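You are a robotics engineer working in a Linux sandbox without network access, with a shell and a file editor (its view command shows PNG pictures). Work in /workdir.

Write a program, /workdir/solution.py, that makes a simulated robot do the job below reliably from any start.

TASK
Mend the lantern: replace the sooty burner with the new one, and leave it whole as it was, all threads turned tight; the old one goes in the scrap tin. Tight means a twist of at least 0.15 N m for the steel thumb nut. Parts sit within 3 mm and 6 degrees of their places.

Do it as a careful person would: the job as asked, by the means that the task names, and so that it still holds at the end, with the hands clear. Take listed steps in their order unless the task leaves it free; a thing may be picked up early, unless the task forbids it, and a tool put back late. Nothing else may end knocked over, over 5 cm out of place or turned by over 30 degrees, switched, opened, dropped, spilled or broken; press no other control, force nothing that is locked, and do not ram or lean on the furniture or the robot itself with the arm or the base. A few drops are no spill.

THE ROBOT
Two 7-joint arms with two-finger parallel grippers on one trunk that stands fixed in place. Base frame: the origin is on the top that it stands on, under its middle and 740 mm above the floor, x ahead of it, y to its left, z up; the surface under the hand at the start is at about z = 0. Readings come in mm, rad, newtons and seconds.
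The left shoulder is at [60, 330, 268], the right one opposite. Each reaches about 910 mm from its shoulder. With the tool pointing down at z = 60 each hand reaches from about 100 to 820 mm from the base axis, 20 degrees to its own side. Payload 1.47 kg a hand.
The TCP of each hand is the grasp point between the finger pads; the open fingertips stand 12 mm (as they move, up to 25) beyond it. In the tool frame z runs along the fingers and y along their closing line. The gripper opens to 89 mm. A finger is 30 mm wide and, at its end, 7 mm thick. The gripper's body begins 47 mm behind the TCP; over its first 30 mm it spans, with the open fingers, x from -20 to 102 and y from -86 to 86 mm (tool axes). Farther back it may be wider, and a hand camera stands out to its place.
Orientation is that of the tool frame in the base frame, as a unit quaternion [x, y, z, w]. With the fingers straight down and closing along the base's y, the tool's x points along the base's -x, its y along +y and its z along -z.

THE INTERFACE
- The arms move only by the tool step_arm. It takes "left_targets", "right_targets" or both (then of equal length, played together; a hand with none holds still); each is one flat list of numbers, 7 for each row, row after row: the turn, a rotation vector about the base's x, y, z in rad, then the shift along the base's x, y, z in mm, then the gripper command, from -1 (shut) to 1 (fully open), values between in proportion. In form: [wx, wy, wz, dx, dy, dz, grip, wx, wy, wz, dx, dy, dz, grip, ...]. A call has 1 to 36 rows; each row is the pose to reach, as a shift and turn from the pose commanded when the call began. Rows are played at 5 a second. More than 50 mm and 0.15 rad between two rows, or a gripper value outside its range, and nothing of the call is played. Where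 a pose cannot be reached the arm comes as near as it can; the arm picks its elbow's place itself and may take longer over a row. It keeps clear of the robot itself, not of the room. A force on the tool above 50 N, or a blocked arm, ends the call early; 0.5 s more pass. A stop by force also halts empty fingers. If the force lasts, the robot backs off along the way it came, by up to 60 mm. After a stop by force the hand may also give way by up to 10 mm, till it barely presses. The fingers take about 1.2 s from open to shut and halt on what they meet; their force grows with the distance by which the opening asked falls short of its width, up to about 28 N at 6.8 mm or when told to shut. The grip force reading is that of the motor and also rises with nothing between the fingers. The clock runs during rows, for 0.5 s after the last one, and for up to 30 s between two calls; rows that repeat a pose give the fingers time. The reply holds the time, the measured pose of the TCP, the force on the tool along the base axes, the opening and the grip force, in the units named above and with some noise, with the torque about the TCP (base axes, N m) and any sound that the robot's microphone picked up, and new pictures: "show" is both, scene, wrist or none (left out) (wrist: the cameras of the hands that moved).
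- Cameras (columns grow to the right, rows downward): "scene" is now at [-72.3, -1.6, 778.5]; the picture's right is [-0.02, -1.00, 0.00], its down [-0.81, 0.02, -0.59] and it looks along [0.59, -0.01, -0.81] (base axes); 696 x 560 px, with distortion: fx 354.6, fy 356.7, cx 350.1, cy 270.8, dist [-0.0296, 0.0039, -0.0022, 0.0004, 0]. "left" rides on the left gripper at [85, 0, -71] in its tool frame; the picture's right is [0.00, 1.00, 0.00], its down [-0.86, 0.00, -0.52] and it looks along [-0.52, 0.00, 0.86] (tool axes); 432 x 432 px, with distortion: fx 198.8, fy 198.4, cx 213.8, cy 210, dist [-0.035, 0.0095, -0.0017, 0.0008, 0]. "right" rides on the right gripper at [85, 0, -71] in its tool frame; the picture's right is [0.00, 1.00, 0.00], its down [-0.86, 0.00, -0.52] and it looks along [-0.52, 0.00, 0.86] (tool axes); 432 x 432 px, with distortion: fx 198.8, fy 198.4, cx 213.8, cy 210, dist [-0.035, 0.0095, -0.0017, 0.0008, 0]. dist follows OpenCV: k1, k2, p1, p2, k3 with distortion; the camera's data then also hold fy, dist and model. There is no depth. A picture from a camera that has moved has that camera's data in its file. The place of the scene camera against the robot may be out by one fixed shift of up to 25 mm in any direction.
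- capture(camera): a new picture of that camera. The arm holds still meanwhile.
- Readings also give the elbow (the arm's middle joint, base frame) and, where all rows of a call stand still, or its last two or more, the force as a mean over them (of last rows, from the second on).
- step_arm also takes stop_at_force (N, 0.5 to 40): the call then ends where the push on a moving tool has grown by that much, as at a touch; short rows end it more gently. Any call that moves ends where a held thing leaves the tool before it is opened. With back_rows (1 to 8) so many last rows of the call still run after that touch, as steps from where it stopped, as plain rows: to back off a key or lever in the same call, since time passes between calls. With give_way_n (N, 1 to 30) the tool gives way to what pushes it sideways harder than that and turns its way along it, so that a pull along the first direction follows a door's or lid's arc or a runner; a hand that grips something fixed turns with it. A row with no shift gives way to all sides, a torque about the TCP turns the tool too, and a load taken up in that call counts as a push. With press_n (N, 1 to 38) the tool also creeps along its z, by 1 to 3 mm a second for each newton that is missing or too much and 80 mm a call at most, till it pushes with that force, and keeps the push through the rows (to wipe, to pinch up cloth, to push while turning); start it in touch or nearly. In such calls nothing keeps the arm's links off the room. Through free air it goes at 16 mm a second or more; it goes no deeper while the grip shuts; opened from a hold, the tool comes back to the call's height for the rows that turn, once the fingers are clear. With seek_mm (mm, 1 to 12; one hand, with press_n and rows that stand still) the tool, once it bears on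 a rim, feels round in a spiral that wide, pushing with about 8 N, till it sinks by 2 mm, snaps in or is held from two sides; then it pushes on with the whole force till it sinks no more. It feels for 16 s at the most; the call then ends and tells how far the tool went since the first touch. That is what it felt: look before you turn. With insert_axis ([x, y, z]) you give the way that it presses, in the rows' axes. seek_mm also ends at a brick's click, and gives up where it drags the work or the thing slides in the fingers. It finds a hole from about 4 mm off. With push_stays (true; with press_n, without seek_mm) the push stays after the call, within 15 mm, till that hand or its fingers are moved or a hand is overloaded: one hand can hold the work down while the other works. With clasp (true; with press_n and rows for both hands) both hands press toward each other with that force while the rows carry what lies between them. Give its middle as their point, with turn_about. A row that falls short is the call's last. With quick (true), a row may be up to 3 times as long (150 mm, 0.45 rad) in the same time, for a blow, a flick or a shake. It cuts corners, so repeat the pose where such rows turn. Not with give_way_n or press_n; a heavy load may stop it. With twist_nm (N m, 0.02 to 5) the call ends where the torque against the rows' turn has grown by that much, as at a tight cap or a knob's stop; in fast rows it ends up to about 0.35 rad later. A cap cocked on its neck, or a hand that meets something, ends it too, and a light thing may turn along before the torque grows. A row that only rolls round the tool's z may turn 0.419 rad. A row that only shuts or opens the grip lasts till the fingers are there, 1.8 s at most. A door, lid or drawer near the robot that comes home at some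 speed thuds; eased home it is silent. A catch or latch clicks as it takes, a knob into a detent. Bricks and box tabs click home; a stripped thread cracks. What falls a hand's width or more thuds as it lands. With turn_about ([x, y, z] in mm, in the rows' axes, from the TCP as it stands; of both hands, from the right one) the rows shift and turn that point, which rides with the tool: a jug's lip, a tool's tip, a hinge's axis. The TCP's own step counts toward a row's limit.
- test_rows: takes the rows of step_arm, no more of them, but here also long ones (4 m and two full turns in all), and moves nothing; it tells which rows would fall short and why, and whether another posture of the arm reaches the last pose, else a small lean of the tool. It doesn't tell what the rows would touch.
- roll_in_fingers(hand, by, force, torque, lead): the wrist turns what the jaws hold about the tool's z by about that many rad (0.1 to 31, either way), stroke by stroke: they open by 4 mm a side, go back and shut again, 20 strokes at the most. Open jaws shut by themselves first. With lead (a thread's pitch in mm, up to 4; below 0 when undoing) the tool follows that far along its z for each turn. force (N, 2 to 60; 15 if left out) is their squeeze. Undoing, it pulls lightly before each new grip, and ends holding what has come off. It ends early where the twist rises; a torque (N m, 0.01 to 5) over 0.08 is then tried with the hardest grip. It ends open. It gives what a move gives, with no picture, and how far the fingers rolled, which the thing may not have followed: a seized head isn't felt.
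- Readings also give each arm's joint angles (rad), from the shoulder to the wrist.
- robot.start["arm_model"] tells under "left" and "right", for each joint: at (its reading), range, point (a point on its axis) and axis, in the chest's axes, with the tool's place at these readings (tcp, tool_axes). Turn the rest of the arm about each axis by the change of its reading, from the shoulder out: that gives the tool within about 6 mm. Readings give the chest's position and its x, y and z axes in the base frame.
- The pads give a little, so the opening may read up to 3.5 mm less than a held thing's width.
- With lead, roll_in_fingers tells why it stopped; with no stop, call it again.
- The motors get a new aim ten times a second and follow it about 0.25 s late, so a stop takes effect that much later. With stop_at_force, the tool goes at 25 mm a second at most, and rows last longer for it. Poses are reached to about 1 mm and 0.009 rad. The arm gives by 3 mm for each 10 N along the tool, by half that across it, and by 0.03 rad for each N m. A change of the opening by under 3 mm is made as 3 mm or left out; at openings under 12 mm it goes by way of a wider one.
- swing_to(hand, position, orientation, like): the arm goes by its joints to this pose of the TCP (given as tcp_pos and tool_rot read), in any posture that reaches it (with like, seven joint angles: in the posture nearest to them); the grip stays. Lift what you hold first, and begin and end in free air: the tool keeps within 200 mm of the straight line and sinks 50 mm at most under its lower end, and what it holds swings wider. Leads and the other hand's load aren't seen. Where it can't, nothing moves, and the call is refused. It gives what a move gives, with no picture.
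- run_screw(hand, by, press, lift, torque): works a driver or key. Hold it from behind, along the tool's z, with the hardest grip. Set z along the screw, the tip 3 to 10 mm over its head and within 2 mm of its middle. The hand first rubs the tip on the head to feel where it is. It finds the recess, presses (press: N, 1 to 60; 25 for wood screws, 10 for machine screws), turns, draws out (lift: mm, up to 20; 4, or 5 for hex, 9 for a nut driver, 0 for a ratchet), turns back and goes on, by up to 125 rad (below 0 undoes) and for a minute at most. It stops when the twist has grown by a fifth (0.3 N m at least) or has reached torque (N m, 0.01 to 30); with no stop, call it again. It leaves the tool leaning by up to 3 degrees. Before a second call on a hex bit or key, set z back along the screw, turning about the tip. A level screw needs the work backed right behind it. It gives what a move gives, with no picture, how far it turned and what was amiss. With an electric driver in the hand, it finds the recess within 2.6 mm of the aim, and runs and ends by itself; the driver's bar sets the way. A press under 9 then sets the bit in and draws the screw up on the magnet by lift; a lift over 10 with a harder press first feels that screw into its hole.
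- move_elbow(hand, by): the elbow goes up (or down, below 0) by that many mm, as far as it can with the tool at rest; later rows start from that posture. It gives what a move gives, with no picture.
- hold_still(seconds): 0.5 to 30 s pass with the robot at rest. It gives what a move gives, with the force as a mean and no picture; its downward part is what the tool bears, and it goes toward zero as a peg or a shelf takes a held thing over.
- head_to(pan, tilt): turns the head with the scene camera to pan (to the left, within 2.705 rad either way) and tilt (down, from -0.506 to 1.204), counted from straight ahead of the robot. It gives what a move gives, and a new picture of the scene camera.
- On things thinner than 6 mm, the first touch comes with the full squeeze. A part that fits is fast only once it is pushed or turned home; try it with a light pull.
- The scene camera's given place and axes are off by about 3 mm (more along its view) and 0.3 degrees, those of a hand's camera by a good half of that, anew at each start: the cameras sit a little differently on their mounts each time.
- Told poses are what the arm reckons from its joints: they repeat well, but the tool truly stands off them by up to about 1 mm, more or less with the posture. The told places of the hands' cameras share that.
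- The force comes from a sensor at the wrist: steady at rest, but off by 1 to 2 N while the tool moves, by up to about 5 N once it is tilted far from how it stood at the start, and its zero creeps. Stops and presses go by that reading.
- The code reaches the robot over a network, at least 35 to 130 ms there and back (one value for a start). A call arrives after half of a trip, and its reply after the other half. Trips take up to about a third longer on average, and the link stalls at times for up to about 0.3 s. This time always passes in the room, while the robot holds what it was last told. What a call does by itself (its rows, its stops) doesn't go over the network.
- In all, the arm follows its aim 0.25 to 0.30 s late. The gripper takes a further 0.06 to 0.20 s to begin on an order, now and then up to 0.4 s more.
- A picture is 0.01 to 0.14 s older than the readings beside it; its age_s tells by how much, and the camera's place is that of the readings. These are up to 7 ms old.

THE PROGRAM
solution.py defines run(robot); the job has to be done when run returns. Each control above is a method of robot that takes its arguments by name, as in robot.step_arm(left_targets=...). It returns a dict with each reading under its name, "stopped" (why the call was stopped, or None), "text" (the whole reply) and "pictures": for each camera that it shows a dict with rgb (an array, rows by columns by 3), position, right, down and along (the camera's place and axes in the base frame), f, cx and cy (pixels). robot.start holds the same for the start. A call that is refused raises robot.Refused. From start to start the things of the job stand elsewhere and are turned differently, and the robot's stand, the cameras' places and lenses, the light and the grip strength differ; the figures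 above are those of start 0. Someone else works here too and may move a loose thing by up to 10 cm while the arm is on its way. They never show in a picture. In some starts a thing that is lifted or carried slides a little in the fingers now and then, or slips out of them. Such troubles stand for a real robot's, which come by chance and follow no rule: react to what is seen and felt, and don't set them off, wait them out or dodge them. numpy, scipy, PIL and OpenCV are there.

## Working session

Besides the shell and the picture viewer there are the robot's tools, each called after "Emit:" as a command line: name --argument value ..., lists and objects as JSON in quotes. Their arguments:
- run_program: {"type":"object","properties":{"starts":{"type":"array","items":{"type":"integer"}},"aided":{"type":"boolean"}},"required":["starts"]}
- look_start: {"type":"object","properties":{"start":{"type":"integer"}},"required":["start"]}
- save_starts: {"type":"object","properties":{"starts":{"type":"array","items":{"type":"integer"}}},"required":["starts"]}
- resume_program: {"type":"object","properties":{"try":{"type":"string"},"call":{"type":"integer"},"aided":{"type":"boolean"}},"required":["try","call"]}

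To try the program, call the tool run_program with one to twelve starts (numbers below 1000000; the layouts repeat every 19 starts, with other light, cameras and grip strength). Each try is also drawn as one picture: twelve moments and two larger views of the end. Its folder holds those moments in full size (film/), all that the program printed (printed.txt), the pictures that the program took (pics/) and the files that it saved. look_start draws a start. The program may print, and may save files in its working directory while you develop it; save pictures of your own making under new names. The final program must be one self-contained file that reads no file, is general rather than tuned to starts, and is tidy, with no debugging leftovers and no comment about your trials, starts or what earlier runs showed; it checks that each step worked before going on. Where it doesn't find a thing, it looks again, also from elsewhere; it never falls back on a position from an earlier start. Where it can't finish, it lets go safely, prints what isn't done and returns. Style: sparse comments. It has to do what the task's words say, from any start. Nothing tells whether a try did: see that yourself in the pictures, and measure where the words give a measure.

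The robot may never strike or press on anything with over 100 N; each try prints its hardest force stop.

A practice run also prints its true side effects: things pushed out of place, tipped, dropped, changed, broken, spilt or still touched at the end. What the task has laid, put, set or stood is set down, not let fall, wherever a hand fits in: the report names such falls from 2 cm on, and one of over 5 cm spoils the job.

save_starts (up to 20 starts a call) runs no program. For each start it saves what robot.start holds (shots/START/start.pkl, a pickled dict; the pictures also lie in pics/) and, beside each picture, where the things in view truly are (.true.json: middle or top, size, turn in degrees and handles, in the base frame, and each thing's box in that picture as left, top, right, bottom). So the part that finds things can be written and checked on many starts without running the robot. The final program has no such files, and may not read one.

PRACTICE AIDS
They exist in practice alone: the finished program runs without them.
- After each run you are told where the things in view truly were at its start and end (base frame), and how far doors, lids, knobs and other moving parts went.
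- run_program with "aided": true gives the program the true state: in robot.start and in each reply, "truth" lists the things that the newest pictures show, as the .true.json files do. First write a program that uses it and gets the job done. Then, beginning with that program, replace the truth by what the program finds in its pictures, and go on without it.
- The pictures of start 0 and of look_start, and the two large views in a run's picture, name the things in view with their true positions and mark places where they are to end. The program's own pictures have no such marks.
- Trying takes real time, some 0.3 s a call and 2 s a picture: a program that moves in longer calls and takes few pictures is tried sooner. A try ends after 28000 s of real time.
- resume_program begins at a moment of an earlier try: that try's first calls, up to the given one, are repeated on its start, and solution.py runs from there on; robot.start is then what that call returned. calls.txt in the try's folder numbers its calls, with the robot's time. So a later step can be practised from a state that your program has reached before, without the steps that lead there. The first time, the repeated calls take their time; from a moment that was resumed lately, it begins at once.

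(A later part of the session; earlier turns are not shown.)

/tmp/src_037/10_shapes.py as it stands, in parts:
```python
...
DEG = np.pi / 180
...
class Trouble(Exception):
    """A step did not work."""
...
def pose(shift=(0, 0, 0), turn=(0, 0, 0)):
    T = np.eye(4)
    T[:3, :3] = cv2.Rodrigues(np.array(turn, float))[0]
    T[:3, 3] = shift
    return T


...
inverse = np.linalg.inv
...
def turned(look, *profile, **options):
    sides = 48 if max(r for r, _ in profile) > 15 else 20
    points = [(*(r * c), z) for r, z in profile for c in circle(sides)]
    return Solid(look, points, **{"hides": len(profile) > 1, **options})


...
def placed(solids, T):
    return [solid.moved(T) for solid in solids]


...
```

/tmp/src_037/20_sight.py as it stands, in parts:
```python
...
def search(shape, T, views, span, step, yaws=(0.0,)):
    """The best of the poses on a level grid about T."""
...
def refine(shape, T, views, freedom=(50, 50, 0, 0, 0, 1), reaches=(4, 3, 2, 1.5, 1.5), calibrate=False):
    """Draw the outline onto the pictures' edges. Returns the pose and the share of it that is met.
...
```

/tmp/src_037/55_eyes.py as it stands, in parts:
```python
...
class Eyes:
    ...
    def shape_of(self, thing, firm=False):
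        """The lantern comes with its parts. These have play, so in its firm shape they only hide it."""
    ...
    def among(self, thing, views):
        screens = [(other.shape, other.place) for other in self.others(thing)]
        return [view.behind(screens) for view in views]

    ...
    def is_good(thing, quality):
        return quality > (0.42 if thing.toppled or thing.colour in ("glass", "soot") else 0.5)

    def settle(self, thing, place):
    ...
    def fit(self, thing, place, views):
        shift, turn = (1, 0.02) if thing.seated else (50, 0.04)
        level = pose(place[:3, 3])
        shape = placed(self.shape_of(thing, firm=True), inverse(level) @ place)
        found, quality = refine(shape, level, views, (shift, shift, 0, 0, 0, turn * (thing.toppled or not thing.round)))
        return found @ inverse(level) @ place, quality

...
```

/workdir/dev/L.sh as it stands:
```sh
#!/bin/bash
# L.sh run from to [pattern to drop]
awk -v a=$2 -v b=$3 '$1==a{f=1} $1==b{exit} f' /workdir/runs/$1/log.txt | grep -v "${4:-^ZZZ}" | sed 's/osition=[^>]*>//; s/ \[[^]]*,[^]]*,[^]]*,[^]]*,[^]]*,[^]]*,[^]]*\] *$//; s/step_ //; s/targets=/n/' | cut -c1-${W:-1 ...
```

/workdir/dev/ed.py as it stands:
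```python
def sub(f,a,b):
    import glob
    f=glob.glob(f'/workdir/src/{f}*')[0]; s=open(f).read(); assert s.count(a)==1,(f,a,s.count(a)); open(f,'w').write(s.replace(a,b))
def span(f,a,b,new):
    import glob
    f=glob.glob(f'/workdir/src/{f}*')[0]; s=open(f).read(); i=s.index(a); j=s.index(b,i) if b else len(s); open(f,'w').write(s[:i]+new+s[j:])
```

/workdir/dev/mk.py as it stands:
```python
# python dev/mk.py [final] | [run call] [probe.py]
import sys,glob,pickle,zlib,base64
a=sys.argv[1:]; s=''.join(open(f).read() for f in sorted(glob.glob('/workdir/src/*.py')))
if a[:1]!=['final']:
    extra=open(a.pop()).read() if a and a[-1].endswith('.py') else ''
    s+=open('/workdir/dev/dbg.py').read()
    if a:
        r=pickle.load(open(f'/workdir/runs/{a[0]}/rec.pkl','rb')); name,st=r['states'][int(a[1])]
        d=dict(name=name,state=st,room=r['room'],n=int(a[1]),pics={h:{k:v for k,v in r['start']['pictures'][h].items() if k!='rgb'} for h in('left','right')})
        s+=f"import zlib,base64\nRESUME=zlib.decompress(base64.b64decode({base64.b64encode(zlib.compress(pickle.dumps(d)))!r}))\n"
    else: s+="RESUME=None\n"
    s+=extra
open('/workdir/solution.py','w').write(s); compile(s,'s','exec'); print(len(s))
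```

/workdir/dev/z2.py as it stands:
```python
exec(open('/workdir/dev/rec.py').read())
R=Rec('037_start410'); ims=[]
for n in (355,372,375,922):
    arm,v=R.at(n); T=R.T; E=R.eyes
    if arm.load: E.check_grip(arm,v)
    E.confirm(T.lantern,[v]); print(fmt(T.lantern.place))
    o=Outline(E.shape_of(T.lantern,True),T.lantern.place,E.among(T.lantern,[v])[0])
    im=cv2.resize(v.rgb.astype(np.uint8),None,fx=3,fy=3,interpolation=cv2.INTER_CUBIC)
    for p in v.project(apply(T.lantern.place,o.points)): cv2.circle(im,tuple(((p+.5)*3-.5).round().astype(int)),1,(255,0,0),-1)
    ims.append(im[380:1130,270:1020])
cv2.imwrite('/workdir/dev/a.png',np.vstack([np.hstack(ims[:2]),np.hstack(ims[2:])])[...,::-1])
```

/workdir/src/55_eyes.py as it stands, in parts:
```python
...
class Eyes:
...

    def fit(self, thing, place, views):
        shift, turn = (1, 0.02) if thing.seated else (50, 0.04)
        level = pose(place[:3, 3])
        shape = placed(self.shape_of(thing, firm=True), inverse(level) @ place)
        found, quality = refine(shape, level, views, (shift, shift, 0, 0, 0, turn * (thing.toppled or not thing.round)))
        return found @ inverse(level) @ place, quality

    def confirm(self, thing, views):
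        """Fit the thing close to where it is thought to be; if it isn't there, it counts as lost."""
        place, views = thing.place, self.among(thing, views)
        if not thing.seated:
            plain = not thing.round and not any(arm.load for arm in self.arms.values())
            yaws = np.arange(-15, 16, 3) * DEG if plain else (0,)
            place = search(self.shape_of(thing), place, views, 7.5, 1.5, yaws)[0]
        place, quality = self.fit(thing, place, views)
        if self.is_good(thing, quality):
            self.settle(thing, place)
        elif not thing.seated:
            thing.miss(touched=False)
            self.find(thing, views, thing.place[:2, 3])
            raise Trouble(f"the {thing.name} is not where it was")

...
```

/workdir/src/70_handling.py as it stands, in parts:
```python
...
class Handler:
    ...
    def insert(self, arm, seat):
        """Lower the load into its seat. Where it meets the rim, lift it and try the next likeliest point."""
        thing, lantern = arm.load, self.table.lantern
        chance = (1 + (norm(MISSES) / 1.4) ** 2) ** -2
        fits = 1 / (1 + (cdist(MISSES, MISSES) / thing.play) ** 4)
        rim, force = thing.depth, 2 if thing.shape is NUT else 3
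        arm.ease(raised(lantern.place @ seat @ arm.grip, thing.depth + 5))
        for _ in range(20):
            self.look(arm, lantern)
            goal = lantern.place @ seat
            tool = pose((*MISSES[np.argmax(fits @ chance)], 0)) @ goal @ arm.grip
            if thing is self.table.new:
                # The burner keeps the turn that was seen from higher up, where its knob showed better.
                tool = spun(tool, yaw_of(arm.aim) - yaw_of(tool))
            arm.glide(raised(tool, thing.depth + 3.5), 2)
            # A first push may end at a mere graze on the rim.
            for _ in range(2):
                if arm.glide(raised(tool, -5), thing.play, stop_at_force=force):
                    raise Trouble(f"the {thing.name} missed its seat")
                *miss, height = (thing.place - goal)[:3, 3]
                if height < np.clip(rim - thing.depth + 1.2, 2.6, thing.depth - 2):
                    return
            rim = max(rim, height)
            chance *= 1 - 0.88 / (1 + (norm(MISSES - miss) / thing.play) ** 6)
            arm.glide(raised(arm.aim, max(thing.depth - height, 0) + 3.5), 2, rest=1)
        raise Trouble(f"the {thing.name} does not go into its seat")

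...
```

View /workdir/dev/a.png

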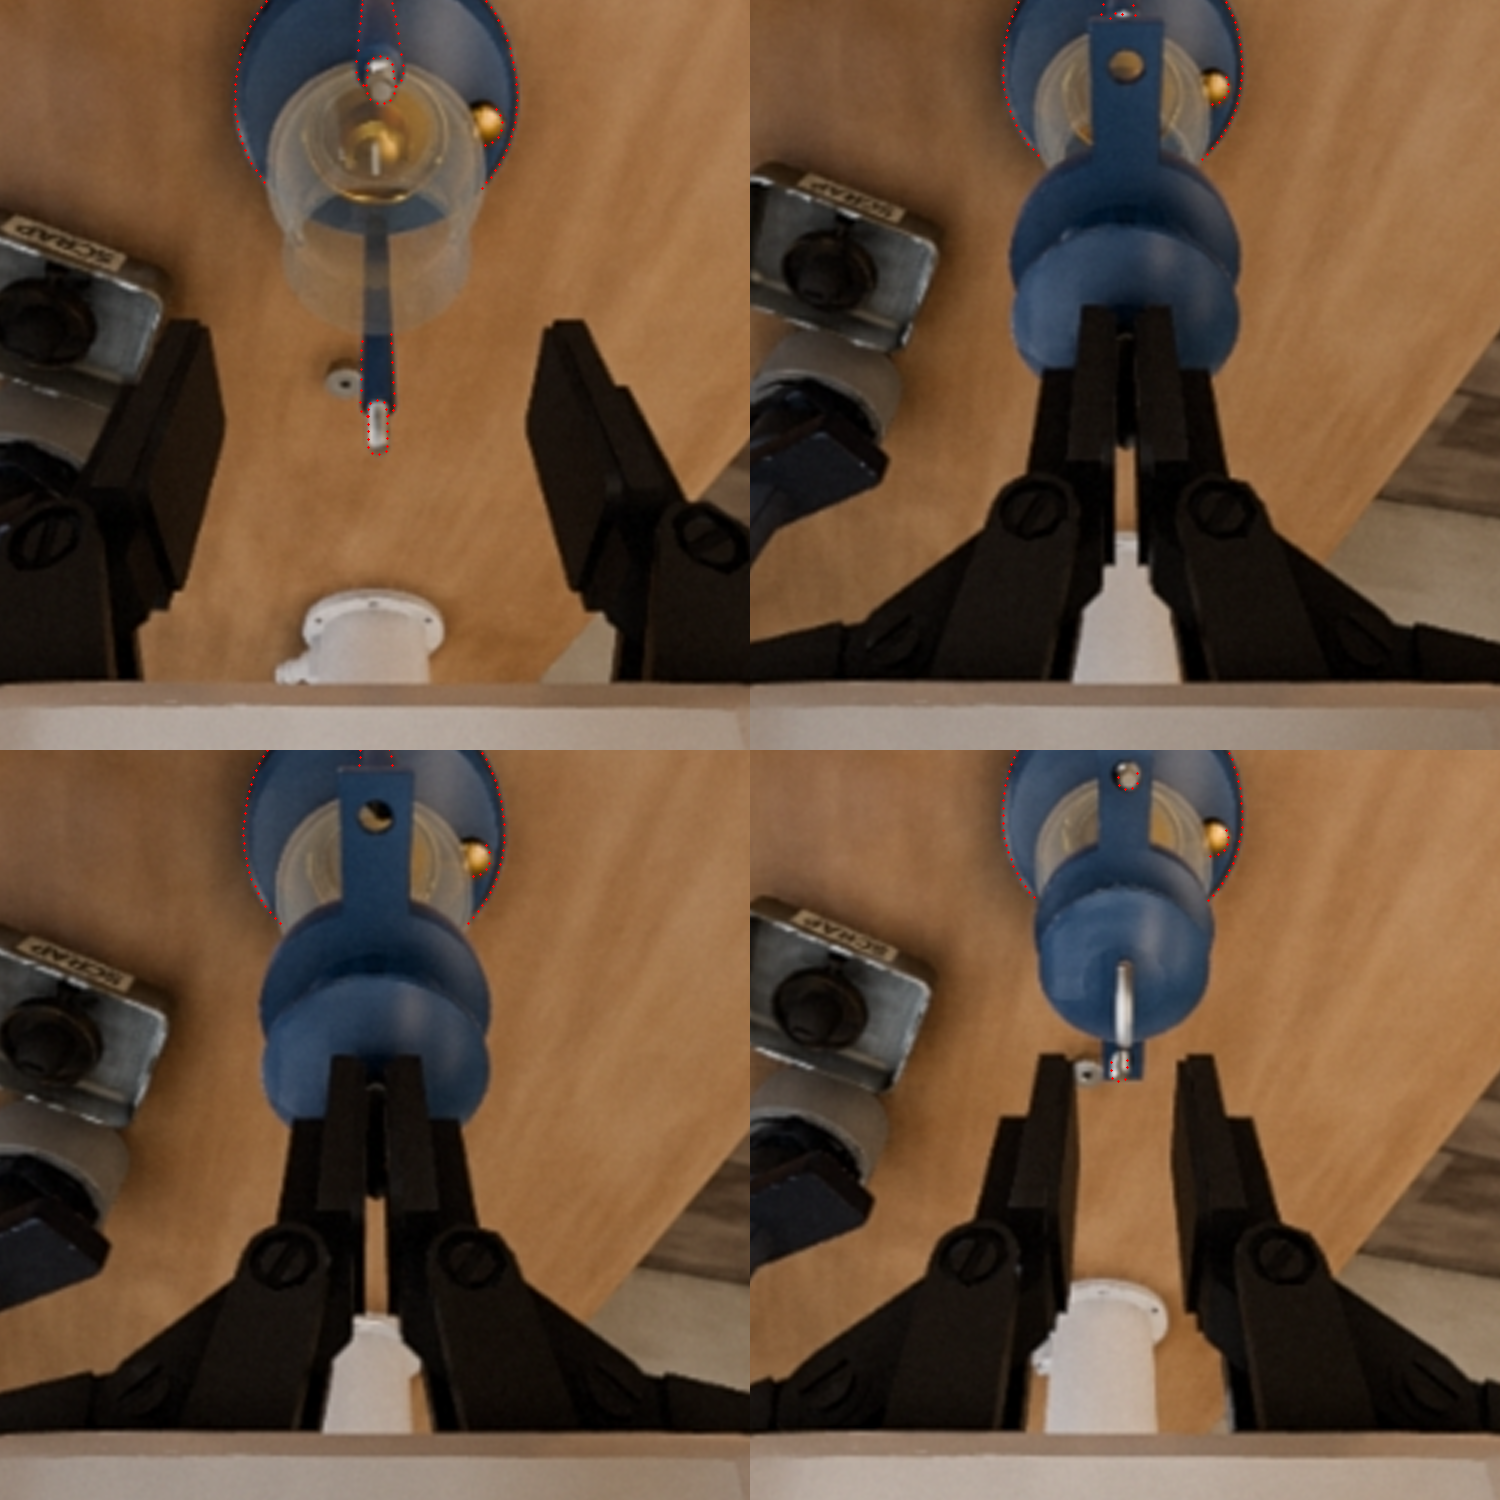

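```bash
cd /workdir/dev && cat > e37.py <<'E'
from ed import *
span('55','    def fit(self','        if self.is_good(thing, quality):\n            self.settle(thing, place)\n        elif','''    def fit(self, thing, place, views, may_turn=True):
        shift, turn = (1, 0.02) if thing.seated else (50, 0.04)
        turn *= may_turn and (thing.toppled or not thing.round)
        level = pose(place[:3, 3])
        shape = placed(self.shape_of(thing, firm=True), inverse(level) @ place)
        found, quality = refine(shape, level, views, (shift, shift, 0, 0, 0, turn))
        return found @ inverse(level) @ place, quality

    def confirm(self, thing, views):
        """Fit the thing close to where it is thought to be; if it isn't there, it counts as lost."""
        place, views, loads = thing.place, self.among(thing, views), [arm.load for arm in self.arms.values()]
        if not thing.seated:
            yaws = (0,) if thing.round or any(loads) else np.arange(-15, 16, 3) * DEG
            place = search(self.shape_of(thing), place, views, 7.5, 1.5, yaws)[0]
        # In the hand, the hood hides one of the two studs that tell how the lantern is turned.
        place, quality = self.fit(thing, place, views, may_turn=self.table.hood not in loads)
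''')
sub('70','''        raise Trouble(f"the {thing.name} does not go into its seat")''','''        arm.calibrated = False
        raise Trouble(f"the {thing.name} does not go into its seat")''')
E
python e37.py; cd ..; W=200 bash dev/L.sh 037_start395 186 212; grep -n "CONFIRM lantern" runs/037_start395/log.txt | cut -c1-80 | awk 'NR%3==0'
```

```text
186 372.1 r n6 -> [324.1, -63.4, 192.0] y21.2 F [0.4, -2.9, 0.0] T -0.01 w 22.1  
187 373.5 r n4 wist_nm=0.1 -> [323.3, -63.4, 193.1] y111.5 F [-1.7, 0.8, -0.6] T 0.0 w 22.1  
188 376.3 r n7 t_force=2 -> [324.0, -63.4, 198.6] y111.3 F [0.1, 0.2, -1.1] T 0.01 w 22.1  
189 377.9 r n5 t_force=4 -> [323.5, -63.6, 208.6] y111.3 F [-0.5, 0.1, -1.0] T 0.01 w 22.1  
190 378.9 r n2 -> [323.4, -63.7, 208.2] y111.3 F [-0.4, 0.1, -1.3] T 0.01 w 22.1  
191 380.5 r n5 -> [323.4, -63.4, 255.4] y111.3 F [-0.3, -0.2, -0.9] T 0.0 w 22.1  
192 385.2 swing l like=[1.15, -0.31, 0.2, 1.68, 0.12, 1.75, -0.1]  [101.1, -33.6, 461.7] y-83.9 F [0.3, -0.6, 0.1] T -0.03 w 88.8
193 386.6 swing l like=[0.55, -0.51, 0.32, 1.65, 0.23, 1.94, -0.19]  [173.0, 61.3, 507.7] y-63.6 F [0.6, -0.3, 0.1] T -0.03 w 88.8
194 388.0 swing l like=[-0.05, -0.71, 0.45, 1.63, 0.34, 2.14, -0.28]  [181.7, 123.6, 520.4] y-44.0 F [0.3, -0.5, 0.0] T -0.03 w 88.8
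195 389.4 swing l like=[0.11, -0.59, 0.45, 2.04, 0.24, 1.64, -0.28]  [285.9, 103.7, 389.4] y-45.0 F [0.4, -0.5, 0.4] T -0.03 w 88.8
196 393.0 swing l like=[0.79, -0.51, 0.0, 2.05, 0.0, 1.6, 0.0]  [286.3, 103.7, 390.1] y-45.0 F [0.1, -0.6, 0.3] T -0.02 w 88.8
PRINT While trying to take off the second thumb nut: there is no free way for the right arm
197 396.5 swing l like=[0.75, -0.55, 0.02, 1.66, 0.01, 2.03, -0.01]  [229.6, 159.7, 519.7] y-45.0 F [0.1, -0.7, -0.4] T -0.04 w 88.8
198 398.7 swing l like=[1.36, -0.07, 0.45, 1.49, 0.03, 1.71, -0.05]  [-52.7, -94.6, 440.5] y-106.3 F [0.1, -0.5, 0.2] T -0.02 w 88.8
199 400.5 swing l like=[1.34, -0.12, 0.45, 1.7, 0.05, 1.56, -0.05]  [-54.3, -95.5, 390.0] y-105.1 F [0.2, -0.6, 0.1] T -0.02 w 88.8
200 402.4 swing r like=[0.93, -0.25, 0.03, 2.22, 0.01, 1.17, -1.16]  [288.9, -1.5, 255.9] y120.9 F [0.0, 0.2, -1.0] T 0.01 w 22.1
201 403.8 swing r like=[1.13, 0.34, 0.0, 2.1, 0.0, 0.7, -0.81]  [274.9, 125.2, 66.0] y111.8 F [0.0, -0.4, -1.1] T 0.0 w 22.1
202 404.6 r n1 -> [274.9, 124.4, 66.1] y111.2 F [0.1, -0.1, -1.4] T 0.01 w 22.1  
203 capture {'camera': 'right'}
  GRIP second thumb nut (274.9 123.0 35.6 y66.8 t0.1) q0.91[-1.7, -0.2, -0.0] q0.91[-0.1, -0.2, -1.6] 
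204 406.7 r n6 t_force=4 -> [275.0, 126.9, 38.6] y111.2 F [-0.5, -0.1, -0.5] T 0.0 w 22.1  
205 408.8 r n11 t_force=2 -> [275.0, 127.0, 30.3] y111.2 F [0.0, 0.0, -0.4] T 0.01 w 22.1  stopped in row 8 (right hand): the force on the tool changed by as much as was asked; the 
206 410.0 r n1 -> [275.0, 127.0, 30.2] y111.2 F [0.0, -0.2, -0.9] T 0.01 w 32.5  
207 411.2 r n3 -> [274.3, 126.4, 50.4] y111.2 F [0.1, -0.1, -1.0] T 0.01 w 32.5  
208 412.4 r n3 -> [274.7, 126.7, 78.7] y111.2 F [-0.1, -0.2, -0.8] T 0.01 w 32.5  
209 capture {'camera': 'right'}
  CONFIRM second thumb nut  (274.8 125.8 -0.0 y66.8 t0.0) q0.85[-0.2, 0.2, -0.0] 
STEP take off the hood call 209 t 412.4 cpu 23
210 414.3 swing r like=[1.07, 0.12, 0.06, 2.09, -0.03, 0.73, -0.78]  [287.5, 150.2, 182.4] y111.7 F [-0.2, 0.0, -0.8] T -0.01 w 32.5
211 416.4 swing r like=[0.84, -0.18, 0.0, 2.12, 0.0, 1.2, -0.33]  [343.2, -15.8, 268.4] y67.2 F [0.0, 0.1, -0.9] T 0.0 w 32.5
105:  CONFIRM lantern  (344.2 -15.9 -0.0 y67.4 t0.0) q0.78[0.6, 0.7, -0.0] 
241:  CONFIRM lantern  (343.2 -15.9 0.0 y66.6 t0.0) q0.89[0.1, 1.1, -0.0] 
331:  CONFIRM lantern  (343.1 -16.2 0.0 y67.0 t0.0) q0.87[-0.3, -0.2, 0.0] 
364:  CONFIRM lantern  (343.0 -16.2 0.0 y67.1 t0.0) q0.84[0.2, -0.1, 0.0] 
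395:  CONFIRM lantern  (343.0 -16.2 0.0 y67.1 t0.0) q0.86[-0.2, -0.1, 0.0] 
427:  CONFIRM lantern  (343.1 -16.1 0.0 y66.6 t0.0) q0.78[-0.2, -0.2, 0.0] 
519:  CONFIRM lantern  (341.4 -14.0 0.0 y62.9 t0.0) q0.88[0.3, 0.1, -0.0] 
600:  CONFIRM lantern  (341.7 -14.5 0.0 y62.2 t0.0) q0.88[0.5, -0.3, 0.0] 
```

```bash
cd /workdir && W=190 bash dev/L.sh 037_start406 288 470 "swing\|capture\|head_to" | cut -c1-190 | grep -v " n1 " | head -110
```

```text
  CONFIRM new burner  (564.3 138.8 0.0 y81.6 t0.0) q0.89[0.4, 0.3, 0.0] 
292 541.8 l n10 t_force=4 -> [563.9, 139.1, 49.0] y-134.1 F [0.4, -0.1, 0.0] T 0.01 w 37.7  
294 545.1 l n7 t_force=4 -> [564.1, 138.9, 62.9] y-134.1 F [0.3, -0.1, -0.6] T 0.01 w 27.8  
295 546.1 l n2 -> [564.1, 138.9, 66.8] y-134.1 F [0.3, 0.1, -0.6] T 0.01 w 27.8  
296 547.4 l n3 -> [564.0, 138.9, 85.2] y-134.1 F [0.4, 0.1, -0.7] T 0.02 w 27.8  
PRINT While trying to fit the new burner: the new burner slipped out of the fingers
  FIND new burner False (555.3 93.1 62.8 y103.3 t0.4)  
  FIND new burner False (555.3 93.1 62.8 y103.3 t0.4)  
  FIND new burner False (555.3 93.1 62.8 y103.3 t0.4)  
  FALLEN new burner True (474.8 96.0 35.9 y41.5 t136.4) 4
  RESCUE new burner (474.8 96.0 35.9 y41.5 t136.4) None
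324 598.0 l n10 t_force=4 -> [430.0, 98.6, 37.3] y-105.0 F [0.3, 0.0, 0.1] T 0.01 w 0.0  
325 601.0 l n12 t_force=4 -> [483.9, 83.8, 37.2] y-105.0 F [0.2, 0.3, 0.1] T 0.01 w 0.0  
326 602.3 l n3 -> [484.5, 83.3, 57.6] y-105.0 F [0.4, 0.2, -0.2] T 0.0 w 0.0  
327 603.5 l n3 -> [484.4, 83.5, 85.5] y-105.0 F [0.3, 0.2, -0.1] T 0.01 w 0.0  
  FIND new burner False (528.9 81.5 35.9 y41.5 t136.4)  
  FIND new burner False (528.9 81.5 35.9 y41.5 t136.4)  
  FIND new burner False (528.9 81.5 35.9 y41.5 t136.4)  
  FALLEN new burner True (531.8 50.5 36.4 y-65.2 t142.1) 3
  RESCUE new burner (531.8 50.5 36.4 y-65.2 t142.1) ('left', '(520.4 45.5 33.2 y23.6 t160.0)', '(616.2 256.2 36.2 y45.0 t160.0)', '(625.0 265.0 39.3 y-43.8 t142.1)', [0.19, 0.5, 0.0, 2.03, -
353 648.6 l n10 t_force=4 -> [520.8, 45.6, 33.5] y23.8 F [1.3, 0.8, -0.8] T 0.01 w 68.8  
355 652.4 l n7 t_force=4 -> [520.1, 45.3, 46.7] y23.7 F [1.1, 1.0, -1.1] T -0.03 w 57.4  
356 653.5 l n2 -> [520.2, 45.6, 51.1] y23.7 F [1.2, 0.9, -1.0] T -0.01 w 57.4  
357 654.7 l n3 -> [520.6, 45.5, 69.0] y23.7 F [1.1, 1.1, -1.0] T -0.02 w 57.4  
  GRIP new burner (624.9 265.1 75.4 y-43.8 t141.6) q0.66[-0.5, -0.4, 0.0] q0.68[0.1, -0.4, -0.6] 
362 662.3 l n6 t_force=4 -> [616.8, 256.6, 44.0] y44.9 F [1.2, 1.0, -1.1] T 0.02 w 57.4  
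363 664.9 l n11 t_force=2 -> [617.5, 257.1, 33.2] y44.9 F [1.3, 1.1, -0.1] T 0.0 w 57.4  stopped in row 10 (left hand): the force on the tool changed by as much as was asked; the 
365 667.4 l n3 -> [611.8, 252.0, 51.6] y44.9 F [1.4, 1.2, -0.5] T 0.02 w 68.5  
366 668.9 l n4 -> [604.4, 244.7, 80.6] y44.9 F [1.3, 1.2, -0.5] T 0.01 w 68.5  
  FIND new burner False (626.0 265.8 39.3 y-43.9 t0.0)  
  FIND new burner False (626.0 265.8 39.3 y-43.9 t0.0)  
  FIND new burner False (626.0 265.8 39.3 y-43.9 t0.0)  
  FALLEN new burner True (627.4 265.4 36.2 y-49.8 t141.4) 4
  RESCUE new burner (627.4 265.4 36.2 y-49.8 t141.4) ('left', '(616.0 255.2 31.5 y-138.2 t140.0)', '(591.4 123.6 38.7 y-45.0 t120.0)', '(590.0 125.0 22.9 y46.6 t41.4)', [0.07, 0.82, 0.0, 2.2
395 719.7 l n10 t_force=4 -> [615.6, 255.0, 31.1] y-138.0 F [2.2, 2.4, -0.6] T -0.04 w 68.5  
397 723.6 l n7 t_force=4 -> [616.5, 255.3, 45.5] y-138.0 F [2.1, 2.5, -1.4] T -0.02 w 57.7  
398 724.6 l n2 -> [616.2, 255.1, 49.3] y-138.0 F [2.1, 2.4, -1.2] T -0.02 w 57.7  
399 725.9 l n3 -> [616.3, 255.4, 67.3] y-138.0 F [2.1, 2.3, -1.4] T -0.01 w 57.7  
  GRIP new burner (590.2 126.1 58.7 y47.0 t41.4) q0.74[-0.9, -0.3, 0.0] q0.74[-0.0, -0.3, -0.8] 
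405 737.2 l n6 t_force=4 -> [591.7, 123.2, 47.4] y-46.3 F [0.7, -0.1, -0.2] T -0.03 w 57.4  
406 740.1 l n11 t_force=2 -> [591.0, 122.9, 31.0] y-46.3 F [0.6, -0.3, -0.1] T -0.01 w 57.4  
407 741.3 l n7 t_force=2 -> [591.6, 123.2, 26.4] y-46.4 F [1.0, -0.3, 0.5] T -0.03 w 57.4  stopped in row 3 (left hand): the force on the tool changed by as much as was asked; the c
409 743.8 l n4 -> [591.3, 122.3, 51.7] y-46.2 F [0.6, -0.3, 0.3] T -0.01 w 69.2  
PRINT While trying to fit the new burner: the new burner has shifted in the fingers
410 745.0 l n3 -> [576.9, 136.6, 62.9] y-45.4 F [0.9, -0.4, 0.3] T -0.03 w 69.2  
  FIND new burner False (590.7 125.6 10.1 y46.5 t41.4)  
  FIND new burner False (590.7 125.6 10.1 y46.5 t41.4)  
  FIND new burner False (590.7 125.6 10.1 y46.5 t41.4)  
  FALLEN new burner True (589.1 130.0 0.0 y-150.4 t0.0) 4
  CONFIRM new burner  (589.2 129.9 0.0 y-150.6 t0.0) q0.87[0.0, -0.0, 0.0] 
440 800.6 l n10 t_force=4 -> [588.9, 130.6, 48.7] y-114.7 F [0.2, 0.1, 0.0] T 0.01 w 37.7  
442 804.1 l n7 t_force=4 -> [589.3, 130.2, 63.4] y-114.7 F [0.5, 0.1, -0.7] T 0.01 w 27.8  
443 805.1 l n2 -> [589.3, 130.2, 67.0] y-114.7 F [0.4, 0.1, -0.5] T 0.01 w 27.8  
444 806.4 l n3 -> [589.1, 130.2, 85.2] y-114.7 F [0.4, 0.2, -0.5] T 0.01 w 27.8  
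  GRIP new burner (378.1 -154.1 196.3 y-156.8 t0.1) q0.91[-0.0, 0.4, -0.0] q0.90[0.1, 0.4, -0.3] 
  CONFIRM lantern  (378.6 -153.4 0.0 y-157.2 t0.0) q0.87[0.3, 0.4, 0.0] 
450 814.5 l n6 -> [379.2, -152.8, 165.1] y-121.8 F [0.4, 0.1, -0.4] T 0.0 w 27.8  
451 818.0 l n14 t_force=4 -> [379.1, -152.4, 99.8] y-121.8 F [0.5, 0.0, -0.6] T 0.0 w 27.8  
  GRIP new burner (379.3 -152.5 50.9 y-155.6 t0.1) q0.79[-0.5, -0.3, -0.0] q0.81[-0.1, -0.3, -0.4] 
  CONFIRM lantern  (378.7 -153.3 -0.0 y-158.2 t0.0) q0.73[0.1, 0.2, -0.0] 
454 823.5 l n21 t_force=3 -> [379.2, -152.6, 85.1] y-121.8 F [0.3, 0.1, 0.3] T 0.01 w 27.8  stopped in row 19 (left hand): the force on the tool changed by as much as was asked; the 
456 826.0 l n3 -> [379.0, -152.4, 105.1] y-121.8 F [0.3, 0.1, 0.0] T 0.01 w 37.7  
457 828.9 l n11 -> [379.2, -152.1, 244.7] y-121.8 F [0.4, -0.1, 0.0] T 0.01 w 37.7  
  CONFIRM lantern  (378.3 -153.3 -0.0 y-157.2 t0.0) q0.87[-0.4, -0.1, -0.0] 
  CONFIRM new burner seated (379.3 -152.7 36.0 y-154.7 t0.0) q0.89[0.2, 0.2, 0.0] 
STEP fit the globe call 458 t 828.9 cpu 73
  CONFIRM globe  (590.1 -14.6 0.0 y-157.3 t0.0) q0.80[-0.4, -0.1, 0.0] 
464 838.1 l n10 t_force=4 -> [589.7, -14.7, 105.6] y-7.3 F [0.2, 0.0, -0.1] T 0.01 w 63.6  
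466 841.9 l n6 t_force=4 -> [590.0, -14.5, 117.0] y-7.3 F [0.3, 0.2, -1.3] T 0.01 w 50.0  
467 843.0 l n2 -> [590.1, -14.5, 124.2] y-7.3 F [0.4, 0.1, -1.4] T 0.01 w 50.0  
468 844.2 l n3 -> [590.0, -14.4, 141.8] y-7.3 F [0.3, 0.1, -1.5] T 0.01 w 50.0  
```

```bash
cd /workdir && python dev/z2.py && grep -n "def fit\|Eyes.fit\|_fit" dev/dbg.py; python dev/mk.py && rm -rf /tmp/src_038 && cp -r src /tmp/src_038
```

```text
(308.3 90.5 0.0 y59.2 t0.0)
(308.2 90.9 0.0 y59.2 t0.0)
(307.9 90.5 0.0 y61.0 t0.0)
(308.5 90.8 0.0 y59.9 t0.0)
110420
```

Emit:
run_program --starts '[410,399,400,402,404,405,408,409,411,412,413,414]'

```text
start 410: the program ran to its end; ended at 1054 s after 573 calls; force stops 0; side effects: none; picture: runs/038_start410/film.png
truly, at the start (base frame, mm): lantern base middle [194.0, -78.0, 84.0], turned 58.0 degrees; new burner middle [-88.0, -97.0, 21.0], turned -164.0 degrees; lantern globe middle [194.0, -78.0, 100.0], turned 58.0 degrees; lantern hood middle [194.0, -78.0, 178.0], turned 58.0 degrees; steel thumb nut middle [167.0, -122.0, 163.0], turned 58.0 degrees; steel thumb nut middle [222.0, -34.0, 163.0], turned 58.0 degrees; sooty burner middle [200.0, -81.0, 57.0], turned 58.0 degrees; lan scrap top [89.0, 82.0, 4.0], turned 124.0 degrees; scrap tin middle [89.0, 82.0, 14.0], turned 124.0 degrees
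truly, at the end (base frame, mm): lantern base middle [193.0, -76.0, 84.0], turned 59.0 degrees; new burner middle [199.0, -79.0, 57.0], turned 59.0 degrees; lantern globe middle [194.0, -75.0, 100.0], turned 58.0 degrees; lantern hood middle [193.0, -76.0, 178.0], turned 58.0 degrees; steel thumb nut middle [166.0, -121.0, 163.0], turned 68.0 degrees; steel thumb nut middle [220.0, -32.0, 163.0], turned 73.0 degrees; sooty burner middle [88.0, 82.0, 25.0], turned 124.0 degrees; lan scrap top [89.0, 82.0, 4.0], turned 124.0 degrees
[573] The lantern is mended.

start 399: the program ran to its end; ended at 1050 s after 548 calls; force stops 0; side effects: none; picture: runs/038_start399/film.png
truly, at the start (base frame, mm): lantern base middle [647.0, 75.0, 84.0], turned -151.0 degrees; new burner middle [400.0, -20.0, 21.0], turned 110.0 degrees; lantern globe middle [647.0, 75.0, 100.0], turned -151.0 degrees; lantern hood middle [647.0, 75.0, 178.0], turned -151.0 degrees; steel thumb nut middle [693.0, 100.0, 163.0], turned -151.0 degrees; steel thumb nut middle [602.0, 50.0, 163.0], turned -151.0 degrees; sooty burner middle [644.0, 80.0, 57.0], turned -151.0 degrees; lan scrap top [268.0, 45.0, 4.0], turned -172.0 degrees; scrap tin middle [268.0, 45.0, 14.0], turned -172.0 degrees
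truly, at the end (base frame, mm): lantern base middle [646.0, 73.0, 84.0], turned -151.0 degrees; new burner middle [644.0, 78.0, 57.0], turned -150.0 degrees; lantern globe middle [647.0, 73.0, 100.0], turned -151.0 degrees; lantern hood middle [647.0, 73.0, 178.0], turned -151.0 degrees; steel thumb nut middle [692.0, 99.0, 163.0], turned 39.0 degrees; steel thumb nut middle [601.0, 48.0, 163.0], turned -51.0 degrees; sooty burner middle [271.0, 44.0, 25.0], turned 97.0 degrees; lan scrap top [268.0, 45.0, 4.0], turned -172.0 degrees
[333] While trying to fit the hood: the hood slipped out of the fingers
[548] The lantern is mended.

start 400: the program ran to its end; ended at 1038 s after 558 calls; force stops 0; side effects: none; picture: runs/038_start400/film.png
truly, at the start (base frame, mm): lantern base middle [330.0, 72.0, 84.0], turned -134.0 degrees; new burner middle [128.0, 25.0, 21.0], turned -80.0 degrees; lantern globe middle [330.0, 72.0, 100.0], turned -134.0 degrees; lantern hood middle [330.0, 72.0, 178.0], turned -134.0 degrees; steel thumb nut middle [366.0, 110.0, 163.0], turned -134.0 degrees; steel thumb nut middle [294.0, 35.0, 163.0], turned -134.0 degrees; sooty burner middle [325.0, 77.0, 57.0], turned -134.0 degrees; lan scrap top [66.0, -136.0, 4.0], turned -148.0 degrees; lantern leaflet middle [608.0, 4.0, 133.0], turned -138.0 degrees
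truly, at the end (base frame, mm): lantern base middle [330.0, 72.0, 84.0], turned -134.0 degrees; new burner middle [325.0, 76.0, 57.0], turned -134.0 degrees; lantern globe middle [329.0, 71.0, 100.0], turned -134.0 degrees; lantern hood middle [329.0, 72.0, 178.0], turned -134.0 degrees; steel thumb nut middle [366.0, 110.0, 163.0], turned -123.0 degrees; steel thumb nut middle [294.0, 35.0, 163.0], turned -123.0 degrees; sooty burner middle [68.0, -136.0, 25.0], turned 77.0 degrees; lan scrap top [66.0, -136.0, 4.0], turned -148.0 degrees
[288] While trying to fit the new burner: the new burner is not where it was
[558] The lantern is mended.

start 402: the program ran to its end; ended at 1045 s after 551 calls; force stops 0; side effects: none; picture: runs/038_start402/film.png
truly, at the start (base frame, mm): lantern base middle [38.0, 187.0, 84.0], turned -101.0 degrees; new burner middle [212.0, 52.0, 21.0], turned 144.0 degrees; lantern globe middle [38.0, 187.0, 100.0], turned -101.0 degrees; lantern hood middle [38.0, 187.0, 178.0], turned -101.0 degrees; steel thumb nut middle [48.0, 238.0, 163.0], turned -101.0 degrees; steel thumb nut middle [28.0, 136.0, 163.0], turned -101.0 degrees; sooty burner middle [32.0, 189.0, 57.0], turned -101.0 degrees; lan scrap top [83.0, -143.0, 4.0], turned -105.0 degrees; lantern leaflet middle [350.0, 487.0, 133.0], turned -88.0 degrees
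truly, at the end (base frame, mm): lantern base middle [38.0, 187.0, 84.0], turned -100.0 degrees; new burner middle [31.0, 188.0, 57.0], turned -99.0 degrees; lantern globe middle [38.0, 187.0, 100.0], turned -100.0 degrees; lantern hood middle [37.0, 188.0, 178.0], turned -100.0 degrees; steel thumb nut middle [47.0, 238.0, 163.0], turned -86.0 degrees; steel thumb nut middle [29.0, 136.0, 163.0], turned -87.0 degrees; sooty burner middle [83.0, -143.0, 25.0], turned 165.0 degrees; lan scrap top [83.0, -143.0, 4.0], turned -105.0 degrees; lantern leaflet middle [350.0, 487.0, 133.0], turned -88.0 degrees
[551] The lantern is mended.

start 404: the program ran to its end; ended at 1072 s after 588 calls; force stops 0; side effects: none; picture: runs/038_start404/film.png
truly, at the start (base frame, mm): lantern base middle [191.0, 173.0, 84.0], turned -104.0 degrees; new burner middle [373.0, -96.0, 21.0], turned 145.0 degrees; lantern globe middle [191.0, 173.0, 100.0], turned -104.0 degrees; lantern hood middle [191.0, 173.0, 178.0], turned -104.0 degrees; steel thumb nut middle [204.0, 224.0, 163.0], turned -104.0 degrees; steel thumb nut middle [179.0, 123.0, 163.0], turned -104.0 degrees; sooty burner middle [185.0, 175.0, 57.0], turned -104.0 degrees; lan scrap top [218.0, -68.0, 4.0], turned -69.0 degrees; lantern leaflet middle [525.0, 372.0, 133.0], turned -99.0 degrees; scrap tin middle [218.0, -68.0, 14.0], turned -69.0 degrees
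truly, at the end (base frame, mm): lantern base middle [192.0, 173.0, 84.0], turned -104.0 degrees; new burner middle [186.0, 174.0, 57.0], turned -103.0 degrees; lantern globe middle [192.0, 173.0, 100.0], turned -104.0 degrees; lantern hood middle [192.0, 173.0, 178.0], turned -103.0 degrees; steel thumb nut middle [205.0, 223.0, 163.0], turned 109.0 degrees; steel thumb nut middle [180.0, 122.0, 163.0], turned -95.0 degrees; sooty burner middle [217.0, -68.0, 25.0], turned -114.0 degrees; lan scrap top [218.0, -68.0, 4.0], turned -69.0 degrees; lantern leaflet middle [525.0, 372.0, 133.0], turned -99.0 degrees
[212] While trying to take off the second thumb nut: the second thumb nut slipped out of the fingers
[309] While trying to fit the new burner: the new burner is not where it was
[588] The lantern is mended.

start 405: the program ran to its end; ended at 1065 s after 541 calls; force stops 0; side effects: none; picture: runs/038_start405/film.png
truly, at the start (base frame, mm): lantern base middle [100.0, 151.0, 84.0], turned -124.0 degrees; new burner middle [386.0, -63.0, 21.0], turned 87.0 degrees; lantern globe middle [100.0, 151.0, 100.0], turned -124.0 degrees; lantern hood middle [100.0, 151.0, 178.0], turned -124.0 degrees; steel thumb nut middle [129.0, 194.0, 163.0], turned -124.0 degrees; steel thumb nut middle [71.0, 108.0, 163.0], turned -124.0 degrees; sooty burner middle [95.0, 155.0, 57.0], turned -124.0 degrees; lan scrap top [218.0, -80.0, 4.0], turned -67.0 degrees; lantern leaflet middle [447.0, 440.0, 133.0], turned -89.0 degrees; scrap tin middle [218.0, -80.0, 14.0], turned -67.0 degrees
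truly, at the end (base frame, mm): lantern base middle [99.0, 151.0, 84.0], turned -124.0 degrees; new burner middle [94.0, 155.0, 57.0], turned -124.0 degrees; lantern globe middle [99.0, 153.0, 100.0], turned -124.0 degrees; lantern hood middle [98.0, 153.0, 178.0], turned -124.0 degrees; steel thumb nut middle [127.0, 194.0, 163.0], turned -112.0 degrees; steel thumb nut middle [70.0, 108.0, 163.0], turned -43.0 degrees; sooty burner middle [217.0, -79.0, 25.0], turned -112.0 degrees; lan scrap top [218.0, -80.0, 4.0], turned -67.0 degrees; lantern leaflet middle [447.0, 440.0, 133.0], turned -89.0 degrees
[280] While trying to fit the new burner: the new burner is not where it was
[541] The lantern is mended.

start 408: the program ran to its end; ended at 1230 s after 691 calls; force stops 0; side effects: none; picture: runs/038_start408/film.png
truly, at the start (base frame, mm): lantern base middle [250.0, 345.0, 84.0], turned -43.0 degrees; new burner middle [232.0, 142.0, 21.0], turned 87.0 degrees; lantern globe middle [250.0, 345.0, 100.0], turned -43.0 degrees; lantern hood middle [250.0, 345.0, 178.0], turned -43.0 degrees; steel thumb nut middle [212.0, 381.0, 163.0], turned -43.0 degrees; steel thumb nut middle [288.0, 310.0, 163.0], turned -43.0 degrees; sooty burner middle [245.0, 341.0, 57.0], turned -43.0 degrees; lan scrap top [157.0, -8.0, 4.0], turned -146.0 degrees; lantern leaflet middle [552.0, 357.0, 133.0], turned -94.0 degrees; scrap tin middle [157.0, -8.0, 14.0], turned -146.0 degrees
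truly, at the end (base frame, mm): lantern base middle [250.0, 345.0, 84.0], turned -44.0 degrees; new burner middle [246.0, 340.0, 57.0], turned -43.0 degrees; lantern globe middle [250.0, 345.0, 100.0], turned -44.0 degrees; lantern hood middle [249.0, 345.0, 178.0], turned -44.0 degrees; steel thumb nut middle [213.0, 381.0, 163.0], turned 148.0 degrees; steel thumb nut middle [288.0, 309.0, 163.0], turned -31.0 degrees; sooty burner middle [157.0, -9.0, 25.0], turned 35.0 degrees; lan scrap top [157.0, -8.0, 4.0], turned -146.0 degrees; lantern leaflet middle [552.0, 357.0, 133.0], turned -94.0 degrees
[287] While trying to fit the new burner: the new burner is not where it was
[467] While trying to fit the second thumb nut: the second thumb nut slipped out of the fingers
[691] The lantern is mended.

start 409: the program ran to its end; ended at 992 s after 508 calls; force stops 0; side effects: none; picture: runs/038_start409/film.png
truly, at the start (base frame, mm): lantern base middle [356.0, 72.0, 84.0], turned -168.0 degrees; new burner middle [215.0, 160.0, 21.0], turned 82.0 degrees; lantern globe middle [356.0, 72.0, 100.0], turned -168.0 degrees; lantern hood middle [356.0, 72.0, 178.0], turned -168.0 degrees; steel thumb nut middle [407.0, 83.0, 163.0], turned -168.0 degrees; steel thumb nut middle [305.0, 62.0, 163.0], turned -168.0 degrees; sooty burner middle [355.0, 78.0, 57.0], turned -168.0 degrees; lan scrap top [169.0, -47.0, 4.0], turned -113.0 degrees; lantern leaflet middle [745.0, 191.0, 133.0], turned -129.0 degrees
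truly, at the end (base frame, mm): lantern base middle [356.0, 73.0, 84.0], turned -170.0 degrees; new burner middle [355.0, 80.0, 57.0], turned -170.0 degrees; lantern globe middle [356.0, 74.0, 100.0], turned -171.0 degrees; lantern hood middle [356.0, 73.0, 178.0], turned -171.0 degrees; steel thumb nut middle [407.0, 82.0, 163.0], turned -159.0 degrees; steel thumb nut middle [304.0, 64.0, 163.0], turned -159.0 degrees; sooty burner middle [171.0, -46.0, 25.0], turned 157.0 degrees; lan scrap top [169.0, -47.0, 4.0], turned -113.0 degrees
[508] The lantern is mended.

start 411: the program ran to its end; ended at 1176 s after 633 calls; force stops 0; side effects: none; picture: runs/038_start411/film.png
truly, at the start (base frame, mm): lantern base middle [291.0, 74.0, 84.0], turned -139.0 degrees; new burner middle [140.0, 188.0, 21.0], turned -114.0 degrees; lantern globe middle [291.0, 74.0, 100.0], turned -139.0 degrees; lantern hood middle [291.0, 74.0, 178.0], turned -139.0 degrees; steel thumb nut middle [330.0, 108.0, 163.0], turned -139.0 degrees; steel thumb nut middle [252.0, 40.0, 163.0], turned -139.0 degrees; sooty burner middle [287.0, 79.0, 57.0], turned -139.0 degrees; lan scrap top [95.0, -116.0, 4.0], turned -170.0 degrees; lantern leaflet middle [599.0, 292.0, 133.0], turned -145.0 degrees
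truly, at the end (base frame, mm): lantern base middle [290.0, 76.0, 84.0], turned -138.0 degrees; new burner middle [286.0, 81.0, 57.0], turned -139.0 degrees; lantern globe middle [290.0, 76.0, 100.0], turned -138.0 degrees; lantern hood middle [290.0, 75.0, 178.0], turned -138.0 degrees; steel thumb nut middle [329.0, 111.0, 163.0], turned -82.0 degrees; steel thumb nut middle [251.0, 41.0, 163.0], turned -125.0 degrees; sooty burner middle [96.0, -116.0, 25.0], turned 143.0 degrees; lan scrap top [95.0, -116.0, 4.0], turned -170.0 degrees; lantern leaflet middle [599.0, 292.0, 133.0], turned -145.0 degrees
[633] The lantern is mended.

start 412: the program ran to its end; ended at 1038 s after 555 calls; force stops 0; side effects: none; picture: runs/038_start412/film.png
truly, at the start (base frame, mm): lantern base middle [110.0, 185.0, 84.0], turned -88.0 degrees; new burner middle [199.0, 44.0, 21.0], turned -164.0 degrees; lantern globe middle [110.0, 185.0, 100.0], turned -88.0 degrees; lantern hood middle [110.0, 185.0, 178.0], turned -88.0 degrees; steel thumb nut middle [109.0, 237.0, 163.0], turned -88.0 degrees; steel thumb nut middle [112.0, 133.0, 163.0], turned -88.0 degrees; sooty burner middle [104.0, 184.0, 57.0], turned -88.0 degrees; lan scrap top [377.0, -139.0, 4.0], turned -53.0 degrees; lantern leaflet middle [467.0, 521.0, 133.0], turned -80.0 degrees; scrap tin middle [377.0, -139.0, 14.0], turned -53.0 degrees
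truly, at the end (base frame, mm): lantern base middle [110.0, 184.0, 84.0], turned -88.0 degrees; new burner middle [104.0, 184.0, 57.0], turned -88.0 degrees; lantern globe middle [111.0, 184.0, 100.0], turned -88.0 degrees; lantern hood middle [109.0, 185.0, 178.0], turned -88.0 degrees; steel thumb nut middle [108.0, 236.0, 163.0], turned -30.0 degrees; steel thumb nut middle [112.0, 132.0, 163.0], turned -76.0 degrees; sooty burner middle [377.0, -138.0, 25.0], turned -145.0 degrees; lan scrap top [377.0, -139.0, 4.0], turned -53.0 degrees; lantern leaflet middle [467.0, 521.0, 133.0], turned -80.0 degrees; scrap tin middle [377.0, -139.0, 14.0], turned -53.0 degrees
[555] The lantern is mended.

start 413: the program ran to its end; ended at 1011 s after 561 calls; force stops 0; side effects: none; picture: runs/038_start413/film.png
truly, at the start (base frame, mm): lantern base middle [600.0, -11.0, 84.0], turned -166.0 degrees; new burner middle [401.0, 50.0, 21.0], turned 64.0 degrees; lantern globe middle [600.0, -11.0, 100.0], turned -166.0 degrees; lantern hood middle [600.0, -11.0, 178.0], turned -166.0 degrees; steel thumb nut middle [650.0, 2.0, 163.0], turned -166.0 degrees; steel thumb nut middle [550.0, -24.0, 163.0], turned -166.0 degrees; sooty burner middle [599.0, -5.0, 57.0], turned -166.0 degrees; lan scrap top [392.0, -108.0, 4.0], turned -177.0 degrees; scrap tin middle [392.0, -108.0, 14.0], turned -177.0 degrees
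truly, at the end (base frame, mm): lantern base middle [600.0, -11.0, 84.0], turned -166.0 degrees; new burner middle [599.0, -5.0, 57.0], turned -166.0 degrees; lantern globe middle [601.0, -10.0, 100.0], turned -166.0 degrees; lantern hood middle [601.0, -11.0, 178.0], turned -166.0 degrees; steel thumb nut middle [651.0, 2.0, 163.0], turned -112.0 degrees; steel thumb nut middle [550.0, -23.0, 163.0], turned 114.0 degrees; sooty burner middle [393.0, -107.0, 25.0], turned 138.0 degrees; lan scrap top [392.0, -108.0, 4.0], turned -177.0 degrees; scrap tin middle [392.0, -108.0, 14.0], turned -177.0 degrees
[561] The lantern is mended.

start 414: the program ran to its end; ended at 984 s after 544 calls; force stops 0; side effects: none; picture: runs/038_start414/film.png
truly, at the start (base frame, mm): lantern base middle [345.0, -16.0, 84.0], turned 65.0 degrees; new burner middle [100.0, -71.0, 21.0], turned -100.0 degrees; lantern globe middle [345.0, -16.0, 100.0], turned 65.0 degrees; lantern hood middle [345.0, -16.0, 178.0], turned 65.0 degrees; steel thumb nut middle [323.0, -63.0, 163.0], turned 65.0 degrees; steel thumb nut middle [367.0, 32.0, 163.0], turned 65.0 degrees; sooty burner middle [350.0, -18.0, 57.0], turned 65.0 degrees; lan scrap top [160.0, 56.0, 4.0], turned 125.0 degrees
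truly, at the end (base frame, mm): lantern base middle [346.0, -15.0, 84.0], turned 66.0 degrees; new burner middle [352.0, -18.0, 57.0], turned 66.0 degrees; lantern globe middle [347.0, -16.0, 100.0], turned 66.0 degrees; lantern hood middle [346.0, -16.0, 178.0], turned 66.0 degrees; steel thumb nut middle [325.0, -63.0, 163.0], turned 125.0 degrees; steel thumb nut middle [366.0, 33.0, 163.0], turned 82.0 degrees; sooty burner middle [159.0, 57.0, 25.0], turned 170.0 degrees; lan scrap top [160.0, 56.0, 4.0], turned 125.0 degrees; lantern leaflet middle [336.0, -479.0, 133.0], turned 115.0 degrees; scrap tin middle [160.0, 56.0, 14.0], turned 125.0 degrees
[274] While trying to fit the new burner: the new burner slipped out of the fingers
[544] The lantern is mended.
```

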